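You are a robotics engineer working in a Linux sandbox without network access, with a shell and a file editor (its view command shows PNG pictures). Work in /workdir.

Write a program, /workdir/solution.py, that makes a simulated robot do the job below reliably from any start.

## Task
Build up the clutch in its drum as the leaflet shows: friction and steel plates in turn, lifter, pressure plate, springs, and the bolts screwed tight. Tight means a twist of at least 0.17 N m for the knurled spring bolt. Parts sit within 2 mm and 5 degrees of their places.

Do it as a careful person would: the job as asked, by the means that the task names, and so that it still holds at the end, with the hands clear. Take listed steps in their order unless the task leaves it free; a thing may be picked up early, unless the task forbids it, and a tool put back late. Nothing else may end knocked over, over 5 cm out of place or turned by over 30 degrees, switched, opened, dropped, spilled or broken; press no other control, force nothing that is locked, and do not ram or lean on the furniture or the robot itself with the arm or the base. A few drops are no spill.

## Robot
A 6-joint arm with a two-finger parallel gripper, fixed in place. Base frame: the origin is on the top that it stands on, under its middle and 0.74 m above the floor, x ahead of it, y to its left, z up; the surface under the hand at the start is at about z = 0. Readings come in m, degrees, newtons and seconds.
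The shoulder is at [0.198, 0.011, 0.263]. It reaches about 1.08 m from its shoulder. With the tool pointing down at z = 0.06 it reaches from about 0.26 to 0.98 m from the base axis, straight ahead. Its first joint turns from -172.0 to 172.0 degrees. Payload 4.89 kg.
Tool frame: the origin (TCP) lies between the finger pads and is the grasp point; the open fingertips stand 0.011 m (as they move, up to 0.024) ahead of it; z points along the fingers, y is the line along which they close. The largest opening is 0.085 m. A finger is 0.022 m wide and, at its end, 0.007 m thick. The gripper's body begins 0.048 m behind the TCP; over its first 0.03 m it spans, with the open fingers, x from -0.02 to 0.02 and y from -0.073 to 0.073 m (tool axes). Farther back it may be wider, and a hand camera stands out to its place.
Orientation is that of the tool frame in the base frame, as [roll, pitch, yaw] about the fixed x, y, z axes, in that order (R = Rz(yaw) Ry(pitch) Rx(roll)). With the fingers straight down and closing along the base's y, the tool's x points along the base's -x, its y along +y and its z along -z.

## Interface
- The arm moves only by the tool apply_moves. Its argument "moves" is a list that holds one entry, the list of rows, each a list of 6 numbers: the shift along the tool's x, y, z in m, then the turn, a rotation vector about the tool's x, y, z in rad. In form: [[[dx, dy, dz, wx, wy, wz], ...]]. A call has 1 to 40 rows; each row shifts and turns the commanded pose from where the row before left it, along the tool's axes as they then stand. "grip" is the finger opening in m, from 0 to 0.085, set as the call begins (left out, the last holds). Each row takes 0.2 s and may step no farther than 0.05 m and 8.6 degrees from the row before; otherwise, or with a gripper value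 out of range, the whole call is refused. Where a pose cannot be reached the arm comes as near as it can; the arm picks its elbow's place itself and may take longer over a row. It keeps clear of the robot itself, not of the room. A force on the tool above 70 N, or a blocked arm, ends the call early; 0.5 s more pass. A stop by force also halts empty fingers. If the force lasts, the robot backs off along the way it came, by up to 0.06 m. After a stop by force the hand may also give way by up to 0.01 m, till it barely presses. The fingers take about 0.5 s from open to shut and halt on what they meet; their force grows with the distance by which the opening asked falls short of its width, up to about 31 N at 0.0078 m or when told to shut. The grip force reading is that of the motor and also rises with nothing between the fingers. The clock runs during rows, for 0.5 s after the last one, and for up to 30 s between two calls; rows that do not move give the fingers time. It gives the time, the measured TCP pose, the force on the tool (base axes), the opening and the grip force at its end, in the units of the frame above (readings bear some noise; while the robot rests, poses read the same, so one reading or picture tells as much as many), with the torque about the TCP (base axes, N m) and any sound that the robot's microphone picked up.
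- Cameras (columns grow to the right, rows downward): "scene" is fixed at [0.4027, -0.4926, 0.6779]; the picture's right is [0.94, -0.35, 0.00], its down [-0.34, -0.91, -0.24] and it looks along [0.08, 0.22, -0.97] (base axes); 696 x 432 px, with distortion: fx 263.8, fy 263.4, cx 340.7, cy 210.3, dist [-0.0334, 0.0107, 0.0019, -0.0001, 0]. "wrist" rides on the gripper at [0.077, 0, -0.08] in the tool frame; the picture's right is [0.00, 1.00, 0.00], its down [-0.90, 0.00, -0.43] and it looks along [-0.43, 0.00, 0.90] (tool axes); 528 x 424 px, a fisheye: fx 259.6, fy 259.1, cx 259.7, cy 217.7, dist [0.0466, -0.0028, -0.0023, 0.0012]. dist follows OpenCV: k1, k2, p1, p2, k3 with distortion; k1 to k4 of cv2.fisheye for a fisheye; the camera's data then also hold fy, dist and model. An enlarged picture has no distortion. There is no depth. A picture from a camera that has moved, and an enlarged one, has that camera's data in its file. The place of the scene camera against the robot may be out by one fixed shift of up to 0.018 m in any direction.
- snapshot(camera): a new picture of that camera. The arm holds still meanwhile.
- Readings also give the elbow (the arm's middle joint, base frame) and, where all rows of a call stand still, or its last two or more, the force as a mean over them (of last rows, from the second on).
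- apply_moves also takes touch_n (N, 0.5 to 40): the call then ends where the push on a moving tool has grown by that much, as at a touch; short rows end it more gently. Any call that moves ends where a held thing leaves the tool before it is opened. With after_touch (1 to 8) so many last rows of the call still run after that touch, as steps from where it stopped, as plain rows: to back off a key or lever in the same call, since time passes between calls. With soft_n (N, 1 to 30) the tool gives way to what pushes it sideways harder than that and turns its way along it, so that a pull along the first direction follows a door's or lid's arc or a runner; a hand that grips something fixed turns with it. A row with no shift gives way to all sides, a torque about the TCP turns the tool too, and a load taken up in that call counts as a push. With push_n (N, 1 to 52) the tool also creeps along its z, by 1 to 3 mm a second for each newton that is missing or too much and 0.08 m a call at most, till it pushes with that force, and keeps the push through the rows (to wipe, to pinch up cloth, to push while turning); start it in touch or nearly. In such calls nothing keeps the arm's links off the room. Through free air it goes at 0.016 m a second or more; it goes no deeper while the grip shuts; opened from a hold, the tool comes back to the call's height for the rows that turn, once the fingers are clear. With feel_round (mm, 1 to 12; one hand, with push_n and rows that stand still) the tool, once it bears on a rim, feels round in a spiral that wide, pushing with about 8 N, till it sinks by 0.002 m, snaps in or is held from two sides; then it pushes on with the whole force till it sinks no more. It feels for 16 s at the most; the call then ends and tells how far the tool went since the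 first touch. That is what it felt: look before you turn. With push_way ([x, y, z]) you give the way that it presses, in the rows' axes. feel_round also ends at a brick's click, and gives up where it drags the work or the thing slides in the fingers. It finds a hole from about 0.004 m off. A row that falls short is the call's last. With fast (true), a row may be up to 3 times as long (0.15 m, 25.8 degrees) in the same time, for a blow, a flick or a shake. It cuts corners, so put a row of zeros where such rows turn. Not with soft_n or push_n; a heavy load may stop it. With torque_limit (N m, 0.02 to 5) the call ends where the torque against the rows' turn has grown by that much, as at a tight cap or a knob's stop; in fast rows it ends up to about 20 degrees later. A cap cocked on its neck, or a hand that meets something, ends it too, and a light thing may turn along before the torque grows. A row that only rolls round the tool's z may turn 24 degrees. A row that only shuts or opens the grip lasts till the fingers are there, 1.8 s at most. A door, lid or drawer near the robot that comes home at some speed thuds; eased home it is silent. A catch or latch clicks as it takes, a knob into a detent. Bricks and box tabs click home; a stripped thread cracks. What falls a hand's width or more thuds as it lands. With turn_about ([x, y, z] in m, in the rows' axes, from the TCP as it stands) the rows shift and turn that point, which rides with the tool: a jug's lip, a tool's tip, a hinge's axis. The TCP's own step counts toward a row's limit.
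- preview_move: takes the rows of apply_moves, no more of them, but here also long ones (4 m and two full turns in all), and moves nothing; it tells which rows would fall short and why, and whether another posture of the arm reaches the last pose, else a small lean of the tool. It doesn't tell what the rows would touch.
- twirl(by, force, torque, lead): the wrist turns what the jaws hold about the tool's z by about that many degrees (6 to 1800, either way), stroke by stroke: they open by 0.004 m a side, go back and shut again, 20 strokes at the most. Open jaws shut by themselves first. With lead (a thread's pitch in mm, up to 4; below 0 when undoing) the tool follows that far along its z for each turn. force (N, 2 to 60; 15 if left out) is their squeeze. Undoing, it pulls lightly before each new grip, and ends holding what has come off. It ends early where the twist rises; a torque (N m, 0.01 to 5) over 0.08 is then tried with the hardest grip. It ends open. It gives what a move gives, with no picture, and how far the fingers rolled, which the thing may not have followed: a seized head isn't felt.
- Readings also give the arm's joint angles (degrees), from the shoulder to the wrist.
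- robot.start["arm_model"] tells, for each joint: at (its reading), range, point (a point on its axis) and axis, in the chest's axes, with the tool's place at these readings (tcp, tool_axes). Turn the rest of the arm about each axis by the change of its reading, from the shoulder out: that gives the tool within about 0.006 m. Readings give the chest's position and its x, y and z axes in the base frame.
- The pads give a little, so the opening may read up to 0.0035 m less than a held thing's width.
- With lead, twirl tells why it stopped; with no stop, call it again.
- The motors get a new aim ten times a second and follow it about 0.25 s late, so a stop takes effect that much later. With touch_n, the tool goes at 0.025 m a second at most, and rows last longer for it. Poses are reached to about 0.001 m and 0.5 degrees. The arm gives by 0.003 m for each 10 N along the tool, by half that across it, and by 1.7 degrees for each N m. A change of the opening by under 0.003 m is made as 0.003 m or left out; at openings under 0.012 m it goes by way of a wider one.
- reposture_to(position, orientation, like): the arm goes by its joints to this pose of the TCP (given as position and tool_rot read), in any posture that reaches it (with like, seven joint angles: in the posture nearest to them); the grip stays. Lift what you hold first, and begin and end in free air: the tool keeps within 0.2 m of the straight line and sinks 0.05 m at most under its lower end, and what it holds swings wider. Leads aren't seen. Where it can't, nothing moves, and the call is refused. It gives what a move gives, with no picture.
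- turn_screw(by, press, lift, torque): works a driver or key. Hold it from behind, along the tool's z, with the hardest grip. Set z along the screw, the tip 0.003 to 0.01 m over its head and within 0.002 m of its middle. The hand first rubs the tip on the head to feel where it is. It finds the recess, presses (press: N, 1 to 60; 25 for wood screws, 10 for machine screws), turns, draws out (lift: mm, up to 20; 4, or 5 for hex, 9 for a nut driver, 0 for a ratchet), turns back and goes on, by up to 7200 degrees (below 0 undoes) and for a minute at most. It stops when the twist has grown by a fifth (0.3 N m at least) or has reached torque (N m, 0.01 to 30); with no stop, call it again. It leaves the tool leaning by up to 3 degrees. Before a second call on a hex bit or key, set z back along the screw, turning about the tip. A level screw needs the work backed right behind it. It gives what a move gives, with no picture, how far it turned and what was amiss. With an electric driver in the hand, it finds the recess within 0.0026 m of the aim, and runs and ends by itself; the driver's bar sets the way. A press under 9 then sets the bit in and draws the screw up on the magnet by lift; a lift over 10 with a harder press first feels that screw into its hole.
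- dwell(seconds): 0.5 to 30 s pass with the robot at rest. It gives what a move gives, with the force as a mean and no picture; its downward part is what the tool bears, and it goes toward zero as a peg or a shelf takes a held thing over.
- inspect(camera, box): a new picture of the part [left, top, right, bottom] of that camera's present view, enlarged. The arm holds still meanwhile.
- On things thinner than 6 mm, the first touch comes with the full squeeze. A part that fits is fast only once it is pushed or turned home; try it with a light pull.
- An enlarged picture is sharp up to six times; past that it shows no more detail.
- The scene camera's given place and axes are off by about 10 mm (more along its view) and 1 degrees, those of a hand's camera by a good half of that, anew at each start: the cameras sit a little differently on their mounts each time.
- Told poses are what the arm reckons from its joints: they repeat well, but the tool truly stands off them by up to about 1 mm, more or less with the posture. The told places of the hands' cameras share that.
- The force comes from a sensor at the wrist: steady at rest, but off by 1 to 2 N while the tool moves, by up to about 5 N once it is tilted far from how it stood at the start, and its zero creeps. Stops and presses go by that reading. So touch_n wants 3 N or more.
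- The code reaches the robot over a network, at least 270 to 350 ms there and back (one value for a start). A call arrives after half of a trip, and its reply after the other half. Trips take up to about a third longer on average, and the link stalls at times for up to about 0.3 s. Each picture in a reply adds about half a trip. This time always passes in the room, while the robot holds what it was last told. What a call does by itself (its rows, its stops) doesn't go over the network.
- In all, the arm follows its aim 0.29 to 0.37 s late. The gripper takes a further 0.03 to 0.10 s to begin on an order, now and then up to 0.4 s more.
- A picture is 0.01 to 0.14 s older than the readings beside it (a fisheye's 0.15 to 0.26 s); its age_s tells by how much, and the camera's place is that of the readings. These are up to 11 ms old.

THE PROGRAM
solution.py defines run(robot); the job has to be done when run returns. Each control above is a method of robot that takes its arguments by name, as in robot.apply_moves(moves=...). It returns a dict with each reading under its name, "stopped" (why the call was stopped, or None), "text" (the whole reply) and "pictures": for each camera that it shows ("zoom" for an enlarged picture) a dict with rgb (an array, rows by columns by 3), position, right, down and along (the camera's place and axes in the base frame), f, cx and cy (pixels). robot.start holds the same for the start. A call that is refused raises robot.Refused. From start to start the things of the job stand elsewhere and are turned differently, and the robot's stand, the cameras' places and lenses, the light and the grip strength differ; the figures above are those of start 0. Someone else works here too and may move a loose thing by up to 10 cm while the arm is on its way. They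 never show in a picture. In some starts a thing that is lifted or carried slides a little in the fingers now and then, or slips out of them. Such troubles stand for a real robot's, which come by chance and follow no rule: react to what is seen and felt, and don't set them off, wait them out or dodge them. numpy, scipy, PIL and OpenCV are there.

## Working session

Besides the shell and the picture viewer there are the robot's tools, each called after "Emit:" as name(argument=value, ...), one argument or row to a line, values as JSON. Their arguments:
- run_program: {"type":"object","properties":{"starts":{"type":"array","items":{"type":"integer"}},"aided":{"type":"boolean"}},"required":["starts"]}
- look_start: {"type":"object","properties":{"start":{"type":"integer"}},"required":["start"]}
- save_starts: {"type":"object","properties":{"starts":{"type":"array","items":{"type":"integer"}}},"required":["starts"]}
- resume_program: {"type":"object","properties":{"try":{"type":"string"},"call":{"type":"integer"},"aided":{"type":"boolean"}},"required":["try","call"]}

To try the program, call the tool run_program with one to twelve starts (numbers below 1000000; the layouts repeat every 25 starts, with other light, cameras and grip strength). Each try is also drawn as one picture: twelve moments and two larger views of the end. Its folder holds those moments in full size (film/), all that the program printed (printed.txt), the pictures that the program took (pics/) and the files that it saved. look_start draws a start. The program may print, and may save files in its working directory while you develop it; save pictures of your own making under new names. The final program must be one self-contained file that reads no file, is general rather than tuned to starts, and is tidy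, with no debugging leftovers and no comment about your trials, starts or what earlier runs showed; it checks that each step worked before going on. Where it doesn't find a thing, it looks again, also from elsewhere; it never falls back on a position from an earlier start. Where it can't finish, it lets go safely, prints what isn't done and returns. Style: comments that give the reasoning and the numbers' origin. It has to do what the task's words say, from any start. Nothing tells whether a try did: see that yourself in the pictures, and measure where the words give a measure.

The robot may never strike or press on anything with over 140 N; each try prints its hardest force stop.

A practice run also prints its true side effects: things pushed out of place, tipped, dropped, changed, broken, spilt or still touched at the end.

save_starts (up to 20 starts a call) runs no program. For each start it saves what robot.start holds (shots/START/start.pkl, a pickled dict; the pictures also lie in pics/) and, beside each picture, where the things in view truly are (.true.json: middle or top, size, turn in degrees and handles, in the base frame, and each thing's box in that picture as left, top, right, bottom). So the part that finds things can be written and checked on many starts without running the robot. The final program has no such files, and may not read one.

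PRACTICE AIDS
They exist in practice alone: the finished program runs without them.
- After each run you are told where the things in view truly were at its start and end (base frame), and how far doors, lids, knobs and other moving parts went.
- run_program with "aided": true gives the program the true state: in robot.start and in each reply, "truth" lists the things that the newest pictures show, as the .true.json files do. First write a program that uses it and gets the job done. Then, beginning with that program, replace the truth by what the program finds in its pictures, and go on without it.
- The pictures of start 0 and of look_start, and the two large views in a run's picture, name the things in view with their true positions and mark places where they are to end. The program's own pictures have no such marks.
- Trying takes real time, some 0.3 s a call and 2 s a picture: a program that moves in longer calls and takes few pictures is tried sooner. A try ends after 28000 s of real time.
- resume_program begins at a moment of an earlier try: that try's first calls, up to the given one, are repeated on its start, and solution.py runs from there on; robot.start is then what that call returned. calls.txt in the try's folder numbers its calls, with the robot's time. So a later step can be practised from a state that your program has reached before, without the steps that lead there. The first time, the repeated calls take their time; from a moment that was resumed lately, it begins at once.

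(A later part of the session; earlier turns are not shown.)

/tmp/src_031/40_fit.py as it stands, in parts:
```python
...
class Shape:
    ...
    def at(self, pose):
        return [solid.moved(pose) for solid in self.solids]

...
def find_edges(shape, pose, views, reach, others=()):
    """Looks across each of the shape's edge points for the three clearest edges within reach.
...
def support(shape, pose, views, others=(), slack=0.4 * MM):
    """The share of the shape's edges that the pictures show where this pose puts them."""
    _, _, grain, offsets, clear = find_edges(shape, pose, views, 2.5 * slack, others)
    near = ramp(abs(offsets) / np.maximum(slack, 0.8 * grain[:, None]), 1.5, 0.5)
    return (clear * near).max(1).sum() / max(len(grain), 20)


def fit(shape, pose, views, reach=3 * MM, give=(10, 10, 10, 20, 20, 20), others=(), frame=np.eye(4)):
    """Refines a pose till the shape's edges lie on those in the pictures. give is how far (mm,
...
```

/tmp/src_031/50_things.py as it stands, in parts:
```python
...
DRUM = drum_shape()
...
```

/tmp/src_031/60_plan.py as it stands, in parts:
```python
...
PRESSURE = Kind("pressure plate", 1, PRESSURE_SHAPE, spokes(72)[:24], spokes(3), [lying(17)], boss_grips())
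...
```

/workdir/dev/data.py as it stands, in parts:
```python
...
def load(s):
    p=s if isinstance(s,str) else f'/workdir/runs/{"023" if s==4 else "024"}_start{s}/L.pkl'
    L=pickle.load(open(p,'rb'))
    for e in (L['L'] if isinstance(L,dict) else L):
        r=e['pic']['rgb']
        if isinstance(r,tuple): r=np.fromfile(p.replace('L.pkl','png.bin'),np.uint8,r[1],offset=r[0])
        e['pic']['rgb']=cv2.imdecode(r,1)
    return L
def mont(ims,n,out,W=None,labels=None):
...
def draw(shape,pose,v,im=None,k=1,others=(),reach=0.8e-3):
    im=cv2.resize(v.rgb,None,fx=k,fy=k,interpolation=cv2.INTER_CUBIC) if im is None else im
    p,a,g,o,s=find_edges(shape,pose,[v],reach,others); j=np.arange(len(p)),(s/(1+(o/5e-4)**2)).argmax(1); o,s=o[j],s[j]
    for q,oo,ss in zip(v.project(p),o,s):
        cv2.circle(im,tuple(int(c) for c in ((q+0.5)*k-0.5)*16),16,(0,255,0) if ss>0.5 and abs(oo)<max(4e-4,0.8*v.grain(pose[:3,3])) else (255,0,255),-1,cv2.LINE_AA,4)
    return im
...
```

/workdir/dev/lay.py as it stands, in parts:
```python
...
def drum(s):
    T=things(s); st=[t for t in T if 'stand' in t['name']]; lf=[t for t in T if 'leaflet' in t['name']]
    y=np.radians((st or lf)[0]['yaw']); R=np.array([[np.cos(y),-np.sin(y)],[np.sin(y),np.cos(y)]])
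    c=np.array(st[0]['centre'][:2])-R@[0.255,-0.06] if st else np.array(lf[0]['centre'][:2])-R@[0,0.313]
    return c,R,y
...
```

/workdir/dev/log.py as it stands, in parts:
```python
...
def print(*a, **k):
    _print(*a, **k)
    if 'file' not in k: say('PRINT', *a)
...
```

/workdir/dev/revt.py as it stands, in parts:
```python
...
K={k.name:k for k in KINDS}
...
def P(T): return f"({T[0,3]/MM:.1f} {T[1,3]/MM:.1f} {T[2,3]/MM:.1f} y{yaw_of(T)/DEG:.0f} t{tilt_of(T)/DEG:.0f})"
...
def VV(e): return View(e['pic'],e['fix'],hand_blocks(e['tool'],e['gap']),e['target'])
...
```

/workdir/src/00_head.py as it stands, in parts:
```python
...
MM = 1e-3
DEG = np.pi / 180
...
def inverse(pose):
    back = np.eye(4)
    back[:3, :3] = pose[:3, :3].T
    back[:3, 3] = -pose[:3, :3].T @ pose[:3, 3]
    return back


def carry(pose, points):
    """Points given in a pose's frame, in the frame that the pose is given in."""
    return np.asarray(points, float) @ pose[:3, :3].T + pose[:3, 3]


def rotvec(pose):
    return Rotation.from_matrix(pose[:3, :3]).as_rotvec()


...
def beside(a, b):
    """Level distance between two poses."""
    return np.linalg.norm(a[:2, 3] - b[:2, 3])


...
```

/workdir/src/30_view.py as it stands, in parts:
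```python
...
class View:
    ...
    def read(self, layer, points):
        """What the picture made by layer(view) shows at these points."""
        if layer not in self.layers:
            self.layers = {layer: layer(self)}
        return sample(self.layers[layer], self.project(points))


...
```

```bash
cd /workdir; sed -n 76,240p runs/032_start58/log.txt | grep -v "plan " | cut -c1-200
```

```text
489 c175 p65    . apply_moves {'grip': 0.085} [153.7 546.6  25.2] F [0.6, 0.7, -0.4] Tz 0.02 gap 84.5  
493 c176 p65    . apply_moves  [154.1 546.9  69.2] F [0.7, 0.4, -0.5] Tz 0.0 gap 84.5  
493 c177 p66     hold [0.61 0.7 ] [-1.1  0.5  1.6] [-0. -1. -1.] {err [-1.  -0.2  1. ] y-86 t0} {err [ 0.   0.5 -0.6] y-86 t0} (155.0 547.5 59.4 y5 t1)
493 c177 p66 > put (308.7 348.3 66.8 y1 t0) Seat
497 c179 p67     hold [0.72 0.86] [ 0.6  0.7 -0.9] [1. 1. 1.] {err [ 0.3  0.1 -0.6] y-91 t1} {err [-0.3  0.8  0.3] y-91 t1} (307.7 348.8 112.3 y-0 t1)
514 c187 p67    . apply_moves  [308.1 348.1  73.9] F [0.7, 1.7, 0.1] Tz 0.03 gap 84.7  
515 c188 p67    . apply_moves {'grip': 0.0765} [307.9 347.5  73.8] F [-0.2, 0.7, 0.1] Tz 0.03 gap 76.8  
519 c189 p67    . apply_moves  [307.7 347.3 119.5] F [0.2, 0.3, -1.2] Tz 0.02 gap 76.8  
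525 c193 p69     sits friction plate 0.75 (1.1 1.8 -1.0 y-0 t1) {err [-1.3 -2.7  0.5] y-90 t0}
525 c193 p69 PRINT Setback: a friction plate is not in its place.
525 c193 p69 > find_again friction plate [308.7 348.3  47.5]
533 c197 p71   examine [friction plate] [308.7 348.3  47.5] -> friction plate(309.6 350.1 47.0 y1 t1){err [-0.4 -0.9 -0. ] y-90 t0}
549 c205 p75     sits friction plate 0.8 (0.9 2.1 -0.3 y-0 t1) {err [-1.3 -2.7  0.5] y-90 t0}
549 c205 p75 > take steel plate(142.3 716.5 15.0 y16 t0){err [-0.7 -0.5  0. ] y-75 t0} Move(0.0 w77 g0.0 <0.0 lean0 cam-0.0 s1 way1.0> <0.0 lean0 cam-0.0 s1 way1.0>)
554 c207 p76     confirm 0.93 1.3 0.6
563 c211 p76    . apply_moves  [142.2 716.8  34.2] F [0.0, 1.2, -0.7] Tz 0.02 gap 68.4  
567 c214 p76    . apply_moves  [142.4 716.4  29.3] F [0.7, 0.7, 0.2] Tz 0.03 gap 68.4  
569 c215 p76    . apply_moves {'grip': 0.0755} [142.4 716.3  29.2] F [0.2, 0.7, 0.3] Tz 0.03 gap 75.1  
572 c216 p76    . apply_moves  [142.2 716.2  25.5] F [0.1, 0.7, 0.1] Tz 0.0 gap 75.1  
574 c217 p76    . apply_moves {'grip': 0.085} [142.2 716.2  25.3] F [0.1, 0.7, -0.6] Tz -0.01 gap 85.9  
577 c218 p76    . apply_moves  [141.9 715.9  70.8] F [-0.2, 0.9, -2.6] Tz 0.01 gap 85.9  
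577 c219 p77     hold [0.62 0.97] [-0.5  1.1 -0.3] [1. 0. 0.] {err [-0.9 -0.   0.4] y-75 t0} {err [-0.8  1.1  0.7] y-75 t0} (142.2 717.1 63.7 y16 t0)
577 c219 p77 > put (308.7 348.3 65.3 y1 t0) Seat
582 c221 p78     hold [0.94 0.94] [-0.   0.1 -0. ] [ 0. -0. -0.] {err [0.2 1.  0.3] y-90 t0} {err [0.2 1.1 0.4] y-90 t0} (309.2 348.1 112.4 y1 t0)
592 c225 p78    . apply_moves  [308.4 347.4  74.4] F [0.6, 0.6, -0.5] Tz 0.03 gap 85.2  
594 c226 p78    . apply_moves {'grip': 0.07200000000000001} [308.4 347.3  74.4] F [0.7, 0.3, -0.5] Tz 0.03 gap 71.5  
597 c227 p78    . apply_moves  [307.6 346.5 120.7] F [-0.3, 0.5, -0.7] Tz -0.02 gap 71.5  
604 c231 p80     sits steel plate 0.82 (0.3 1.3 0.1 y-0 t1) {err [-1.3 -1.7  0.3] y-90 t0}
604 c231 p80 > take friction plate(427.3 148.9 15.9 y3 t0){err [-1.7 -0.1 -0.1] y-42 t0} Move(0.0 w82 g0.0 <0.0 lean0 cam-0.0 s1 way1.0> <0.0 lean0 cam-0.0 s1 way1.0>)
608 c233 p81     confirm 0.8 1.7 0.6
618 c238 p81    . apply_moves  [427.9 149.1  33.6] F [-0.1, 0.1, -0.7] Tz 0.05 gap 72.5  
627 c244 p81    . apply_moves  [427.6 149.4  28.3] F [0.4, 0.9, -0.2] Tz 0.02 gap 72.5  
629 c245 p81    . apply_moves {'grip': 0.08} [427.7 149.3  28.2] F [0.0, 0.9, -0.4] Tz 0.03 gap 80.4  
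631 c246 p81    . apply_moves  [427.3 149.3  25.3] F [0.5, 1.3, -0.6] Tz 0.03 gap 80.4  
633 c247 p81    . apply_moves {'grip': 0.085} [427.3 149.3  25.2] F [0.1, 1.1, -0.9] Tz 0.02 gap 84.7  
636 c248 p81    . apply_moves  [427.2 148.6  70.2] F [0.5, 0.5, -0.8] Tz 0.01 gap 84.7  
636 c249 p82     hold [0.57 0.73] [-2.   0.5  1.1] [ 0.  0. -1.] {err [-1.8 -0.3  0.2] y-42 t0} {err [ 0.2  0.3 -0.8] y-42 t0} (429.2 149.3 61.2 y4 t0)
636 c249 p82 > put (308.7 348.3 66.8 y1 t0) Seat
641 c251 p83     hold [0.72 0.85] [ 0.4  0.6 -0.6] [1. 0. 1.] {err [ 0.   0.8 -0.8] y-46 t1} {err [-0.3  1.4 -0.2] y-46 t1} (307.7 349.4 112.8 y-0 t1)
657 c259 p83    . apply_moves  [307.5 347.6  74.4] F [1.9, 2.0, -0.1] Tz 0.05 gap 85.2  
659 c260 p83    . apply_moves {'grip': 0.0765} [307.3 347.6  74.3] F [-0.2, 0.9, -0.2] Tz 0.03 gap 76.8  
662 c261 p83    . apply_moves  [306.7 346.7 119.8] F [0.0, 0.4, -0.6] Tz 0.02 gap 76.8  
669 c265 p85     sits friction plate 0.74 (0.9 1.2 -0.1 y0 t1) {err [-1.3 -1.7 -0.2] y-45 t0}
669 c265 p85 > take lifter(324.8 172.8 10.6 y4 t110){err [-1.3 -0.2  0.3] y98 t111} Move(1.6 w21 g1.6 <0.0 lean20 cam+0.3 s1 way1.0> <0.0 lean20 cam+0.3 s1 way1.0>)
680 c267 p86     confirm 0.96 1.4 0.6
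685 c268 p86    . apply_moves  [333.8 173.3  36.1] F [-0.4, 0.6, -1.2] Tz 0.04 gap 31.2  
694 c274 p86    . apply_moves  [334.5 173.7  28.5] F [-0.2, 0.8, -1.3] Tz 0.05 gap 31.2  
696 c275 p86    . apply_moves {'grip': 0.0} [334.4 173.7  28.5] F [-0.9, 0.5, -1.4] Tz 0.03 gap 20.4  
699 c276 p86    . apply_moves  [333.1 173.6  72.7] F [-0.7, 0.4, -1.4] Tz 0.01 gap 20.4  
699 c277 p87     hold [0.45 0.45] [-0.  0. -0.] [ 0. -0.  0.] {err [-1.7  0.1  0.5] y97 t111} {err [-1.7  0.1  0.5] y97 t111} (323.4 173.1 54.8 y3 t110)
699 c277 p87 > put (68.9 368.6 10.4 y45 t110)
704 c279 p88     hold [0.46 0.46] [-0.2 -0.  -0.2] [-0. -0.  0.] {err [-0.5 -0.9  0.2] y139 t111} {err [-0.3 -0.7  0.3] y139 t111} (68.0 368.6 54.7 y45 t110)
713 c282 p88    . apply_moves  [ 75.2 375.5  37.2] F [-2.0, 0.7, -1.4] Tz 0.12 gap 20.4  
722 c288 p88    . apply_moves  [ 75.2 375.6  28.4] F [-0.3, -0.3, -1.6] Tz -0.01 gap 20.4  
724 c289 p88    . apply_moves {'grip': 0.0308} [ 75.2 375.6  28.4] F [-0.3, -0.4, -1.8] Tz -0.01 gap 30.7  
727 c290 p88    . apply_moves  [ 74.1 374.7  72.8] F [-0.7, -0.4, -1.1] Tz -0.01 gap 30.7  
727 c290 p88 > find_again lifter [ 68.5 368.8  10.6]
734 c294 p90   examine [lifter] [ 68.5 368.8  10.6] -> lifter(68.1 369.5 10.5 y46 t110){err [-1.2  0.1  0.2] y139 t111}
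734 c294 p90 > take lifter(68.1 369.5 10.5 y46 t110){err [-1.2  0.1  0.2] y139 t111} Move(2.9 w21 g1.6 <0.6 lean60 cam+0.9 s1 way1.0> <0.7 lean50 cam-0.8 s1 way1.0>)
768 c296 p91     confirm 0.88 1.5 1.0
772 c297 p91    . apply_moves  [ 78.5 380.5  31.4] F [-3.5, -1.9, -2.0] Tz 0.11 gap 31.2  
781 c303 p91    . apply_moves  [ 79.2 381.1  23.7] F [-4.1, -1.9, -3.0] Tz 0.15 gap 31.2  
784 c304 p91    . apply_moves {'grip': 0.0} [ 79.1 381.   23.6] F [-3.5, -2.0, -2.9] Tz 0.09 gap 20.4  
787 c305 p91    . apply_moves  [ 78.8 380.7  68. ] F [-3.6, -2.0, -4.0] Tz 0.1 gap 20.4  
787 c306 p92     hold [0.63 0.63] [-0.8  0.  -0.7] [-0.  0.  0.] {err [-0.6 -0.2  0.5] y138 t111} {err [0.1 0.5 0.1] y138 t111} (68.4 369.8 54.4 y45 t110)
787 c306 p92 > put (308.7 348.3 59.3 y1 t0) Seat
796 c308 p93     hold [0.63 0.63] [-0.  0. -0.] [-0.  0.  0.] {err [-1.4  0.2  1.5] y-101 t2} {err [-1.4  0.2  1.5] y-101 t2} (308.6 348.2 104.5 y-179 t0)
811 c316 p93    . apply_moves  [326.3 349.3  73.8] F [-2.4, 0.8, -2.8] Tz -0.03 gap 20.4 stopped in row 6: the force on the tool changed by 
812 c317 p93    . apply_moves  [326.4 349.7  68.9] F [-1.9, 3.7, -3.0] Tz -0.06 gap 20.4  
814 c318 p93    . apply_moves {'grip': 0.0308} [326.3 348.7  69. ] F [-1.5, -0.1, -2.8] Tz -0.02 gap 30.7  
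818 c319 p93    . apply_moves  [327.  347.4 113.9] F [-2.4, -0.2, -3.9] Tz -0.06 gap 30.7  
825 c323 p95     sits lifter 0.7 (0.4 0.4 0.6 y0 t1) {err [-1.3 -1.7  0.1] y-99 t0}
825 c323 p95 > take pressure plate(313.1 -164.1 17.2 y82 t0){err [-1.9  0.9  1.2] y111 t0} Move(0.7 w24 g0.6 <0.0 lean20 cam+0.3 s1 way1.0> <0.0 lean20 cam+0.3 s1 way1.0>)
835 c325 p96     confirm 0.86 1.9 0.3
842 c328 p96    . apply_moves  [ 313.5 -164.3   53.4] F [-0.2, 1.4, -0.7] Tz 0.04 gap 36.5  
848 c331 p96    . apply_moves  [ 312.5 -164.3   45.8] F [0.0, 1.1, -0.5] Tz 0.05 gap 36.5  
850 c332 p96    . apply_moves {'grip': 0.0} [ 312.4 -164.2   45.7] F [0.3, 1.1, -0.3] Tz 0.07 gap 0.0  
852 c333 p96    . apply_moves {'grip': 0.0362} [ 312.4 -164.2   45.7] F [0.0, 1.6, -0.2] Tz 0.08 gap 36.0  
852 c333 p96 ! take Trouble the fingers did not get hold of a pressure plate 
852 c333 p96 PRINT Setback: the fingers did not get hold of a pressure plate.
855 c334 p96    . apply_moves  [ 314.2 -165.4   89.5] F [0.0, 1.6, -1.2] Tz 0.08 gap 36.0  
855 c334 p96 > find_again pressure plate [ 312.7 -164.4   16. ]
862 c338 p98   examine [pressure plate] [ 312.7 -164.4   16. ] -> None
867 c340 p99 > gather [View]
875 c344 p101   examine [pressure plate] [ 403.3 -194.6   15. ] -> pressure plate(402.7 -191.1 17.1 y82 t0){err [-0.3  0.9  1.1] y111 t0}
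875 c344 p101 > take pressure plate(402.7 -191.1 17.1 y82 t0){err [-0.3  0.9  1.1] y111 t0} Move(0.6 w24 g0.6 <0.0 lean10 cam+0.2 s1 way1.0> <0.0 lean10 cam+0.2 s1 way1.0>)
879 c346 p102     confirm 0.83 1.2 0.8
884 c347 p102    . apply_moves  [ 400.5 -189.5   53.7] F [-0.3, 1.1, -0.1] Tz 0.05 gap 36.0  
893 c353 p102    . apply_moves  [ 400.3 -189.5   45. ] F [-0.7, 0.8, -0.5] Tz 0.02 gap 36.0  
895 c354 p102    . apply_moves {'grip': 0.0} [ 400.3 -189.4   45.1] F [-0.4, 0.3, -0.4] Tz 0.02 gap 24.0  
898 c355 p102    . apply_moves  [ 400.1 -188.6   88.6] F [-0.4, 1.0, -2.7] Tz 0.03 gap 24.0  
898 c356 p103     hold [0.58 0.9 ] [-0.9  1.1 -0.1] [ 1.  1. -0.] {err [-0.5  0.6  0.7] y112 t0} {err [0.9 1.  0.6] y112 t0} (403.9 -190.0 60.6 y-38 t1)
898 c356 p103 > put (308.7 348.3 63.3 y1 t0) Seat
905 c358 p104     hold [0.86 0.86] [-0.1  0.1  0. ] [-0.  0. -0.] {err [-0.2  0.9  1.1] y150 t0} {err [-0.2  1.   1.1] y150 t0} (307.8 348.0 106.1 y0 t0)
919 c366 p104    . apply_moves  [304.7 346.6 109.2] F [-0.9, 0.7, 0.0] Tz 0.02 gap 24.0 stopped in row 6: the force on the tool changed by 
921 c367 p104    . apply_moves  [304.7 346.6 109.2] F [-0.5, 0.6, 0.2] Tz 0.01 gap 24.0 stopped in row 4: the force on the tool changed by 
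922 c368 p104    . apply_moves  [304.6 346.6 112.8] F [-0.6, 1.0, -2.7] Tz 0.05 gap 24.0  
931 c374 p104    . apply_moves  [304.1 346.4 109.3] F [-1.2, 0.5, -0.7] Tz 0.02 gap 24.0 stopped in row 5: the force on the tool changed by 
933 c375 p104    . apply_moves  [304.7 346.8 108.8] F [-0.6, 0.6, -0.1] Tz 0.02 gap 24.0 stopped in row 4: the force on the tool changed by 
934 c376 p104    . apply_moves  [304.7 346.8 113. ] F [-1.3, 0.5, -2.2] Tz 0.01 gap 24.0  
943 c382 p104    . apply_moves  [304.6 347.2 109. ] F [-0.1, 0.6, -0.8] Tz -0.01 gap 24.0 stopped in row 5: the force on the tool changed by 
945 c383 p104    . apply_moves  [304.6 347.2 108.9] F [0.4, 1.4, -0.5] Tz 0.01 gap 24.0 stopped in row 4: the force on the tool changed by 
946 c384 p104    . apply_moves  [304.5 347.2 113.1] F [-0.2, 1.3, -2.0] Tz 0.03 gap 24.0  
955 c390 p104    . apply_moves  [305.7 346.4 108.6] F [-1.1, 0.4, 0.4] Tz 0.0 gap 23.3 stopped in row 6: the force on the tool changed by 
957 c391 p104    . apply_moves  [305.8 346.4 108.5] F [-0.6, 0.7, 0.3] Tz 0.0 gap 23.3 stopped in row 4: the force on the tool changed by 
959 c392 p104    . apply_moves  [305.5 346.4 112.7] F [-0.1, 1.3, -1.6] Tz 0.03 gap 23.3  
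967 c398 p104    . apply_moves  [303.1 347.3 110.2] F [-0.6, 0.6, -2.0] Tz 0.03 gap 23.3 stopped in row 4: the force on the tool changed by 
969 c399 p104    . apply_moves  [303.1 347.6 108.8] F [-1.1, 0.9, 1.1] Tz 0.03 gap 23.3 stopped in row 5: the force on the tool changed by 
971 c400 p104    . apply_moves  [303.1 347.6 108.8] F [-0.3, 1.1, 0.9] Tz 0.04 gap 23.3 stopped in row 4: the force on the tool changed by 
972 c401 p104    . apply_moves  [302.7 347.4 112.9] F [-0.1, 0.0, -2.4] Tz -0.01 gap 23.3  
981 c407 p104    . apply_moves  [303.4 348.1 108.9] F [0.0, 0.9, 0.1] Tz 0.04 gap 23.3 stopped in row 5: the force on the tool changed by 
983 c408 p104    . apply_moves  [303.4 348.2 108.9] F [0.0, 1.1, 0.3] Tz 0.04 gap 23.3 stopped in row 4: the force on the tool changed by 
984 c409 p104    . apply_moves  [304.3 348.3 113.2] F [-0.3, 1.0, -2.0] Tz 0.0 gap 23.3  
989 c412 p104    . apply_moves  [304.7 345.5 108.9] F [-0.1, 1.5, -0.8] Tz 0.04 gap 23.3 stopped in row 5: the force on the tool changed by 
991 c413 p104    . apply_moves  [304.7 345.4 108.9] F [-0.3, 1.1, -0.5] Tz 0.02 gap 23.3 stopped in row 4: the force on the tool changed by 
992 c414 p104    . apply_moves  [304.4 345.3 112.8] F [-0.8, 1.0, -2.4] Tz 0.03 gap 23.3  
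1001 c420 p104    . apply_moves  [307.6 346.8 108.9] F [-1.3, 1.0, 0.1] Tz 0.0 gap 23.3 stopped in row 5: the force on the tool changed by 
1003 c421 p104    . apply_moves  [307.6 346.8 108.9] F [-0.7, 1.2, 0.6] Tz 0.01 gap 23.3 stopped in row 4: the force on the tool changed by 
1005 c422 p104    . apply_moves  [307.1 346.6 112.8] F [-1.1, 1.8, -2.1] Tz 0.05 gap 23.3  
1014 c428 p104    . apply_moves  [301.2 346.6 108.9] F [-0.9, 0.7, -0.8] Tz 0.02 gap 23.3 stopped in row 6: the force on the tool changed by 
1015 c429 p104    . apply_moves  [301.2 346.6 108.9] F [-1.6, 0.1, 0.2] Tz 0.0 gap 23.3 stopped in row 4: the force on the tool changed by 
1017 c430 p104    . apply_moves  [301.2 346.6 112.7] F [-1.2, 1.3, -2.6] Tz 0.01 gap 23.3  
1026 c436 p104    . apply_moves  [306.9 348.6 108.9] F [-1.0, 0.2, -0.8] Tz -0.01 gap 23.3 stopped in row 5: the force on the tool changed by 
1027 c437 p104    . apply_moves  [306.9 348.7 108.8] F [-0.8, 0.7, -0.4] Tz 0.0 gap 23.3 stopped in row 4: the force on the tool changed by 
1029 c438 p104    . apply_moves  [306.8 348.6 112.9] F [-1.0, 1.1, -2.4] Tz 0.02 gap 23.3  
1038 c444 p104    . apply_moves  [303.2 345.9 108.9] F [-0.8, 1.0, -0.7] Tz 0.03 gap 23.3 stopped in row 5: the force on the tool changed by 
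1040 c445 p104    . apply_moves  [303.2 345.9 108.9] F [-0.7, 1.0, -0.3] Tz 0.03 gap 23.3 stopped in row 4: the force on the tool changed by 
1041 c446 p104    . apply_moves  [302.8 345.7 112.6] F [-0.9, 0.9, -1.7] Tz -0.01 gap 23.3  
1050 c452 p104    . apply_moves  [306.1 345.4 109. ] F [-1.1, 0.5, -0.7] Tz 0.02 gap 23.3 stopped in row 5: the force on the tool changed by 
1052 c453 p104    . apply_moves  [306.3 345.5 108.8] F [-1.1, 1.3, -2.0] Tz 0.01 gap 23.3 stopped in row 4: the force on the tool changed by 
1053 c454 p104    . apply_moves  [306.2 345.4 113. ] F [-0.2, 1.0, -2.1] Tz 0.02 gap 23.3  
1058 c457 p104    . apply_moves  [302.5 348.7 108.8] F [-0.3, 1.4, -0.7] Tz 0.06 gap 23.3 stopped in row 6: the force on the tool changed by 
1060 c458 p104    . apply_moves  [302.6 348.8 108.8] F [-0.5, 1.4, -0.6] Tz 0.05 gap 23.3 stopped in row 4: the force on the tool changed by 
1061 c459 p104    . apply_moves  [302.6 348.6 112.5] F [-1.0, 1.0, -2.5] Tz 0.0 gap 23.3  
1068 c463 p104    . apply_moves  [309.1 347.2 108.6] F [-0.8, 1.1, -0.6] Tz 0.03 gap 23.3 stopped in row 5: the force on the tool changed by 
1069 c464 p104    . apply_moves  [309.1 347.2 108.6] F [-0.8, 1.4, -0.4] Tz 0.05 gap 23.3 stopped in row 4: the force on the tool changed by 
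1071 c465 p104    . apply_moves  [308.8 347.  113. ] F [-1.0, 1.7, -2.1] Tz 0.04 gap 23.3  
1080 c471 p104    . apply_moves  [299.8 347.3 108.4] F [-0.6, 1.9, 0.0] Tz 0.04 gap 23.3 stopped in row 5: the force on the tool changed by 
1082 c472 p104    . apply_moves  [299.9 347.3 108.4] F [-0.5, 2.3, 0.1] Tz 0.03 gap 23.3 stopped in row 4: the force on the tool changed by 
1083 c473 p104    . apply_moves  [299.9 346.9 112.9] F [-0.8, 1.3, -2.1] Tz 0.03 gap 23.3  
1083 c473 p104 ! put Trouble the pressure plate does not go in 
1083 c473 p104 PRINT Setback: the pressure plate does not go in.
1086 c474 p104    . apply_moves  [303.9 345.9 136. ] F [-1.0, 0.8, -3.0] Tz -0.02 gap 23.3  
1086 c474 p104 > set_down
1086 c474 p104 > put (68.9 368.6 17.0 y0 t0)
1092 c476 p105     hold [0.73 0.89] [-0.3  0.  -1.1] [ 2. -1. -8.] {err [-1.2 -0.7  0.1] y-83 t0} {err [-1.4 -0.3  1.2] y-83 t0} (68.6 367.7 64.2 y128 t1)
1101 c480 p105    . apply_moves  [ 71.5 365.7  52.7] F [-0.7, 0.6, -1.6] Tz 0.01 gap 23.3  
1108 c484 p105    . apply_moves  [ 71.7 365.6  45.3] F [-0.5, -0.5, 1.2] Tz 0.03 gap 23.3  
1110 c485 p105    . apply_moves {'grip': 0.0362} [ 72.  365.8  44.1] F [-0.4, 0.7, -0.4] Tz 0.0 gap 36.7  
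1114 c486 p105    . apply_moves  [ 70.7 364.4  89.2] F [-0.5, 0.0, -0.8] Tz 0.0 gap 36.7  
1114 c486 p105 > find_again pressure plate [ 68.5 368.8  16. ]
1120 c490 p107   examine [pressure plate] [ 68.5 368.8  16. ] -> pressure plate(69.2 368.1 17.2 y120 t0){err [-0.8 -0.9  1.2] y-91 t0}
1128 c494 p109     sits lifter 0.82 (-0.2 1.3 0.3 y-0 t1) {err [-1.3 -1.7  0.1] y-99 t0}
1128 c494 p109 > take pressure plate(69.2 368.1 17.2 y120 t0){err [-0.8 -0.9  1.2] y-91 t0} Move(0.6 w24 g0.6 <0.0 lean10 cam-0.2 s1 way1.0> <0.0 lean10 cam-0.2 s1 way1.0>)
1135 c496 p110     confirm 0.82 1.7 0.4
1140 c497 p110    . apply_moves  [ 70.5 365.6  53.3] F [-0.9, 0.4, -0.5] Tz 0.0 gap 36.0  
1149 c503 p110    . apply_moves  [ 71.  364.9  45.2] F [-1.3, 0.2, -0.7] Tz 0.03 gap 36.0  
1151 c504 p110    . apply_moves {'grip': 0.0} [ 71.  364.9  45.3] F [-1.0, -0.1, -0.8] Tz 0.03 gap 24.0  
```

```bash
cd /workdir && cat dev/ld.py; cat > dev/calt.py <<'EOF'
exec(open('/workdir/dev/revt.py').read())
for d in sys.argv[1:]:
    L=load(f'runs/{d}/L.pkl'); E=L['L']; drum,fix=L['drum'],L['fix']
    print(d,'drum',P(drum),'fix',(fix[:3,3]/MM).round(1),(rotvec(fix)/DEG).round(2),[t['centre'] for t in E[1]['truth'] if 'drum' in t['name']])
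    for i,e in enumerate(E):
        if ('find_drum' in e.get('by',[]) and e['radius']<0.2) or ('look_in' in e.get('by',[]) and i<90):
            v=VV(e); v.pose=v.told@fix
            oth=[s for nm,p,f in e['parts'] if f for s in K[nm].shape.at(p)]
            p=fit(DRUM,drum,[v],4*MM,(5,5,5,1,1,1),oth)
            print(i,e['by'][-1],(e['q']/DEG).round().astype(int),'eye',((v.eye-drum[:3,3])/MM).round(),'sup',round(support(DRUM,p,[v],oth),2),((carry(p,[0,0,.06])-carry(drum,[0,0,.06]))/MM).round(1),(rotvec(p@inverse(drum))/DEG).round(1))
EOF
OMP_NUM_THREADS=1 python dev/calt.py 032_start58 032_start70
```

```text
import os,pickle,time,sys,json,glob
exec(''.join(open(f'/workdir/src/{f}').read() for f in sorted(os.listdir('/workdir/src'))))
np.set_printoptions(suppress=True,linewidth=200,legacy='1.25')
032_start58 drum (308.7 348.3 0.3 y1 t0) fix [ 2.5 -2.6 -4.6] [ 0.1  -0.26 -1.25] []
2 find_drum [ 37 -10 114 105  90 135] eye [  9.  83. 422.] sup 0.94 [ 0.2 -0.   0.1] [-0.   0.4  0. ]
4 find_drum [ 37 -10 114 105  90  45] eye [-85.  17. 422.] sup 0.93 [ 0.1  0.1 -0.2] [-0.6  0.3 -0. ]
6 find_drum [ 37 -10 115 105  90 -45] eye [-19. -77. 422.] sup 0.96 [-0.   0.1 -0. ] [-0.4 -0.2 -0. ]
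8 find_drum [  37  -10  114  105   90 -135] eye [ 75. -11. 422.] sup 0.96 [-0.2 -0.3  0.1] [ 0.1 -0.1 -0. ]
9 find_drum [  47   -3  138  140   96 -133] eye [ -1.  -2. 275.] sup 0.93 [-0.1  0.1  0.1] [ 0.  0. -0.]
10 find_drum [  54    7  123  118  108 -156] eye [ -1.  80. 258.] sup 0.85 [0.4 0.1 0.7] [ 0.1  0.3 -0. ]
11 find_drum [  66    9  147  170  120 -118] eye [-83.  -2. 257.] sup 0.83 [ 0.1  0.6 -0.4] [-0.2 -0.1  0. ]
12 find_drum [  32  -11  150  156   77 -115] eye [ -2. -83. 257.] sup 0.89 [-0.1  0.2 -0.7] [-0.1 -0.3 -0.2]
52 look_in [ 50  12 122 130  98 -69] eye [ -1.   0. 255.] sup 0.92 [-0.4  1.   0.4] [-0.2 -0.2 -0. ]
53 look_in [ 21   7 127 124  62 -72] eye [ 49. -87. 222.] sup 0.9 [-0.3  0.6  0.8] [-0.2 -0.4 -0.2]
60 look_in [ 28  12 121 126  85  29] eye [ -1.  -0. 255.] sup 0.91 [0.7 1.4 0.2] [-0.5  0.3  0. ]
61 look_in [ 56  18 118 130 121  31] eye [-87.  50. 223.] sup 0.82 [0.3 2.1 0.3] [-0.8  0.1 -0.2]
68 look_in [ 28  12 121 126  85  29] eye [  0.  -0. 254.] sup 0.9 [0.9 1.3 0. ] [-0.5  0.3 -0. ]
69 look_in [ 56  18 118 131 121  30] eye [-87.  49. 222.] sup 0.83 [0.2 1.9 0.2] [-0.8  0.1 -0.3]
72 look_in [ 28  12 121 126  85  29] eye [  0.   1. 255.] sup 0.88 [0.7 1.6 0.2] [-0.5  0.3  0. ]
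73 look_in [ 56  18 118 130 121  31] eye [-87.  51. 223.] sup 0.83 [0.3 2.1 0.4] [-0.8  0.1 -0.3]
74 look_in [ 28  12 121 126  86  29] eye [ -1.   0. 255.] sup 0.91 [0.6 1.6 0.3] [-0.5  0.3 -0. ]
75 look_in [ 56  18 118 131 121  31] eye [-87.  50. 222.] sup 0.82 [0.5 1.8 0.4] [-0.8  0.1 -0.4]
79 look_in [ 28  11 121 126  86  29] eye [ -1.  -1. 256.] sup 0.91 [0.8 1.5 0. ] [-0.5  0.3  0. ]
80 look_in [ 56  18 118 131 121  31] eye [-88.  50. 223.] sup 0.82 [0.4 1.8 0.4] [-0.8  0.1 -0.3]
84 look_in [ 28  12 121 126  85  29] eye [ -1.  -1. 255.] sup 0.89 [0.5 1.4 0.3] [-0.5  0.3 -0. ]
85 look_in [ 56  18 118 131 121  31] eye [-88.  50. 222.] sup 0.83 [0.3 1.9 0.3] [-0.8  0.  -0.3]
032_start70 drum (260.7 499.1 -0.6 y-0 t0) fix [ 3.9  4.4 -3.4] [0.06 0.28 0.42] []
2 find_drum [ 54   6  99 105  90 135] eye [ -4.  75. 425.] sup 0.96 [-0.1 -0.1  0. ] [-0.1  0.   0. ]
4 find_drum [ 54   6  99 106  90  45] eye [-71.  -6. 425.] sup 0.94 [-0.   0.2 -0.2] [-0.1 -0.1 -0. ]
6 find_drum [ 53   6  99 106  90 -45] eye [ 10. -74. 425.] sup 0.96 [ 0.  -0.  -0.1] [ 0. -0. -0.]
8 find_drum [  53    6   99  105   90 -135] eye [ 78.   8. 425.] sup 0.96 [ 0.1 -0.   0.1] [0.1 0.1 0. ]
9 find_drum [  59   10  125  142   94 -152] eye [  1.  -2. 274.] sup 0.94 [-0.   0.1  0. ] [-0.   0.1 -0. ]
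10 find_drum [  66   24  100  109  104 -143] eye [  1.  80. 258.] sup 0.9 [0.1 0.1 0.1] [ 0.   0.1 -0. ]
11 find_drum [  75   18  131  162  119 -139] eye [-81.  -1. 258.] sup 0.84 [ 0.  -0.1 -0.2] [0. 0. 0.]
12 find_drum [ 55   9 133 163  85 -92] eye [  0. -83. 256.] sup 0.89 [-0.  -0.   0.1] [0.  0.1 0. ]
49 look_in [ 46  22 107 123  84  45] eye [  0.  -0. 255.] sup 0.93 [-0.5  0.3 -0.2] [-0.1 -0.  -0. ]
50 look_in [ 66  26 102 120 118  69] eye [-86.  49. 223.] sup 0.8 [-0.7  0.4  0.1] [-0.1 -0.2 -0. ]
59 look_in [ 46  22 107 123  84  45] eye [ -1.  -1. 254.] sup 0.93 [-0.5  0.1  0. ] [-0.1 -0.  -0. ]
60 look_in [ 66  26 102 120 118  69] eye [-87.  50. 222.] sup 0.8 [-0.4  0.2  0. ] [-0.1 -0.2 -0. ]
64 look_in [ 46  22 107 123  84  45] eye [ -1.  -0. 255.] sup 0.93 [-0.6  0.2  0.1] [-0.1 -0.1 -0. ]
65 look_in [ 27  30 111 112  54  47] eye [ 87. -51. 221.] sup 0.88 [-0.1  0.3  0.3] [-0.  -0.1 -0.1]
74 look_in [ 46  22 107 123  84  45] eye [ -0.  -1. 254.] sup 0.93 [-0.4  0.5  0. ] [-0.1 -0.  -0. ]
75 look_in [ 66  26 102 120 118  69] eye [-86.  50. 223.] sup 0.81 [-0.6  0.2  0. ] [-0.1 -0.2 -0. ]
79 look_in [ 46  22 107 123  84  45] eye [  0.  -0. 254.] sup 0.93 [-0.5  0.2  0.1] [-0.1 -0.1 -0. ]
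80 look_in [ 66  26 102 120 118  69] eye [-87.  51. 222.] sup 0.81 [-0.6  0.4  0.2] [-0.1 -0.2  0. ]
84 look_in [ 43  17 116 130  82  72] eye [ -0.  -2. 255.] sup 0.91 [-0.5  0.   0. ] [-0.1 -0.   0. ]
85 look_in [ 65  21 111 128 117  96] eye [-86.  49. 223.] sup 0.84 [-0.2  0.5  0. ] [-0.1 -0.1 -0.1]
89 look_in [ 46  22 107 123  84  45] eye [ -0.   0. 255.] sup 0.93 [-0.8  0.3 -0. ] [-0.1 -0.1  0. ]
```

```bash
cd /workdir && cat > dev/loct.py <<'EOF'
exec(open('/workdir/dev/revt.py').read())
ims=[]
for d in sys.argv[1:]:
    L=load(f'runs/{d}/L.pkl'); E=L['L']; drum,fix=L['drum'],L['fix']
    for i,e in enumerate(E):
        if 'hold' in e and 'put' in e['by'] and beside(e['tool']@e['hold'],drum)<0.005 and e['kind'].endswith('plate'):
            v=VV(e); kind=K[e['kind']]; held=e['tool']@e['hold']
            held=fit(kind.shape,held,[v],3*MM,(3,3,3,4,4,4))
            oth=[s for nm,p,f in e['parts'] if f for s in K[nm].shape.at(p)]+kind.shape.at(held)
            p=fit(DRUM,drum,[v],3*MM,(2,2,1,.3,.3,.3),oth)
            n=len(find_edges(DRUM,p,[v],MM,oth)[0])
            T=min([t for t in e['truth'] if e['kind'] in t['name']],key=lambda t:np.linalg.norm(t['centre']-held[:3,3]))
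            print(d,i,e['kind'][:5],'n',n,'sup',round(support(DRUM,p,[v],oth),2),'local',((carry(p,[0,0,.06])-carry(drum,[0,0,.06]))/MM).round(1),'held-truth',((held[:3,3]-T['centre'])/MM).round(1),'drum',(drum[:2,3]/MM).round(1))
            if kind is PRESSURE and len(ims)<6: ims.append(draw(DRUM,p,v,others=oth))
if ims: mont(ims,3,'/tmp/a.png')
EOF
OMP_NUM_THREADS=1 python dev/loct.py 032_start58 032_start70 032_start59; python - <<'EOF'
import pickle
L=pickle.load(open('/workdir/runs/032_start58/L.pkl','rb'))
for t in L['L'][9]['truth']: print(t)
EOF
```

```text
032_start58 51 frict n 293 sup 0.81 local [ 0.8  2.5 -0.6] held-truth [-0.7  1.7  0.1] drum [308.7 348.3]
032_start58 59 steel n 304 sup 0.78 local [ 1.   2.3 -0.5] held-truth [-0.3  1.6 -0. ] drum [308.7 348.3]
032_start58 67 frict n 298 sup 0.77 local [ 0.9  2.2 -0.5] held-truth [-0.5  0.7  0.1] drum [308.7 348.3]
032_start58 78 steel n 302 sup 0.77 local [ 0.9  2.3 -0.5] held-truth [-0.3  1.4  0.2] drum [308.7 348.3]
032_start58 83 frict n 293 sup 0.78 local [ 0.9  2.3 -0.4] held-truth [-0.4  1.5 -0.4] drum [308.7 348.3]
032_start58 104 press n 117 sup 0.94 local [ 0.8  2.3 -0.2] held-truth [-0.2  1.4  1. ] drum [308.7 348.3]
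032_start58 112 press n 126 sup 0.95 local [-0.3  1.6 -0.3] held-truth [-2.   0.2  1.5] drum [308.7 348.3]
032_start58 120 press n 126 sup 0.95 local [-0.4  1.8 -0.5] held-truth [-1.7  0.8  0.9] drum [308.7 348.3]
032_start58 128 press n 125 sup 0.96 local [-0.4  1.8 -0.3] held-truth [-2.1  1.   1.3] drum [308.7 348.3]
032_start70 48 frict n 291 sup 0.8 local [-0.7  0.3 -0.2] held-truth [-0.3 -0.7 -0.2] drum [260.7 499.1]
032_start70 58 steel n 299 sup 0.78 local [-0.6 -0.1 -0.4] held-truth [ 0.  -1.1  0. ] drum [260.7 499.1]
032_start70 63 frict n 291 sup 0.8 local [-0.5  0.1 -0.2] held-truth [ 0.3 -0.9 -1. ] drum [260.7 499.1]
032_start70 73 steel n 297 sup 0.78 local [-0.7  0.4 -0. ] held-truth [-0.2  0.1 -0.4] drum [260.7 499.1]
032_start70 78 frict n 286 sup 0.8 local [-0.8  0.2 -0.1] held-truth [-0.  -0.9 -1. ] drum [260.7 499.1]
032_start70 88 press n 113 sup 0.97 local [-0.6  0.   0. ] held-truth [-0.  -1.1  0.5] drum [260.7 499.1]
032_start59 49 frict n 299 sup 0.81 local [ 0.8 -0.  -0.3] held-truth [ 0.5  0.  -0.3] drum [607.8 240.6]
032_start59 59 steel n 298 sup 0.8 local [ 0.7  0.1 -0.2] held-truth [ 0.7  0.5 -0.7] drum [607.8 240.6]
032_start59 64 frict n 291 sup 0.8 local [ 0.9 -0.  -0.1] held-truth [ 0.6 -0.3 -0.5] drum [607.8 240.6]
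032_start59 74 steel n 296 sup 0.8 local [ 0.7  0.1 -0.3] held-truth [ 0.8  0.7 -0.1] drum [607.8 240.6]
032_start59 79 frict n 291 sup 0.79 local [ 0.8 -0.  -0.2] held-truth [ 1.2  0.6 -0.7] drum [607.8 240.6]
032_start59 95 press n 71 sup 0.99 local [0.4 0.  0.1] held-truth [0.4 0.3 0.1] drum [607.8 240.6]
{'name': 'friction plate', 'centre': [0.155, 0.548, 0.016], 'size': [0.137, 0.137, 0.004], 'yaw': -86.0, 'tilt': 0, 'foot_top_z': [0.014, 0.018]}
{'name': 'steel plate', 'centre': [0.143, 0.717, 0.015], 'size': [0.124, 0.124, 0.002], 'yaw': -75.0, 'tilt': 0, 'foot_top_z': [0.014, 0.016]}
{'name': 'friction plate', 'centre': [0.323, 0.56, 0.016], 'size': [0.137, 0.137, 0.004], 'yaw': -64.0, 'tilt': 0, 'foot_top_z': [0.014, 0.018]}
{'name': 'steel plate', 'centre': [0.311, 0.729, 0.015], 'size': [0.124, 0.124, 0.002], 'yaw': -53.0, 'tilt': 0, 'foot_top_z': [0.014, 0.016]}
{'name': 'friction plate', 'centre': [0.429, 0.149, 0.016], 'size': [0.137, 0.137, 0.004], 'yaw': -42.0, 'tilt': 0, 'foot_top_z': [0.014, 0.018]}
{'name': 'clutch lifter', 'centre': [0.327, 0.173, 0.01], 'size': [0.021, 0.021, 0.027], 'yaw': 98.0, 'tilt': 111, 'foot_top_z': [-0.006, 0.026]}
{'name': 'pressure plate', 'centre': [0.315, -0.165, 0.016], 'size': [0.123, 0.123, 0.032], 'yaw': 111.0, 'tilt': 0, 'foot_top_z': [0.0, 0.033]}
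{'name': 'clutch spring', 'centre': [0.038, 0.259, 0.008], 'size': [0.017, 0.016, 0.03], 'yaw': -30.0, 'tilt': 90, 'foot_top_z': [0.0, 0.016]}
{'name': 'clutch spring', 'centre': [0.376, 0.291, 0.018], 'size': [0.017, 0.016, 0.03], 'yaw': -21.0, 'tilt': 90, 'foot_top_z': [0.01, 0.026]}
{'name': 'clutch spring', 'centre': [0.436, 0.327, 0.008], 'size': [0.017, 0.016, 0.03], 'yaw': 126.0, 'tilt': 90, 'foot_top_z': [0.0, 0.016]}
{'name': 'knurled spring bolt', 'centre': [0.237, 0.296, 0.022], 'size': [0.024, 0.024, 0.033], 'yaw': 53.0, 'tilt': 90, 'foot_top_z': [0.01, 0.034]}
{'name': 'knurled spring bolt', 'centre': [0.399, -0.035, 0.012], 'size': [0.024, 0.024, 0.033], 'yaw': 8.0, 'tilt': 90, 'foot_top_z': [0.0, 0.024]}
{'name': 'knurled spring bolt', 'centre': [0.19, 0.381, 0.012], 'size': [0.024, 0.024, 0.033], 'yaw': 163.0, 'tilt': 90, 'foot_top_z': [0.0, 0.024]}
{'name': 'small parts stand', 'centre': [0.259, 0.074, 0.015], 'size': [0.24, 0.1, 0.03], 'yaw': -87.0, 'tilt': 0, 'foot_top_z': [0.0, 0.03]}
{'name': 'ribbed drip mat', 'centre': [0.429, 0.149, 0.007], 'size': [0.165, 0.157, 0.014], 'yaw': -86.0, 'tilt': 0, 'foot_top_z': [0.0, 0.014]}
{'name': 'ribbed drip mat', 'centre': [0.233, 0.638, 0.007], 'size': [0.335, 0.325, 0.014], 'yaw': -86.0, 'tilt': 0, 'foot_top_z': [0.0, 0.014]}
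```

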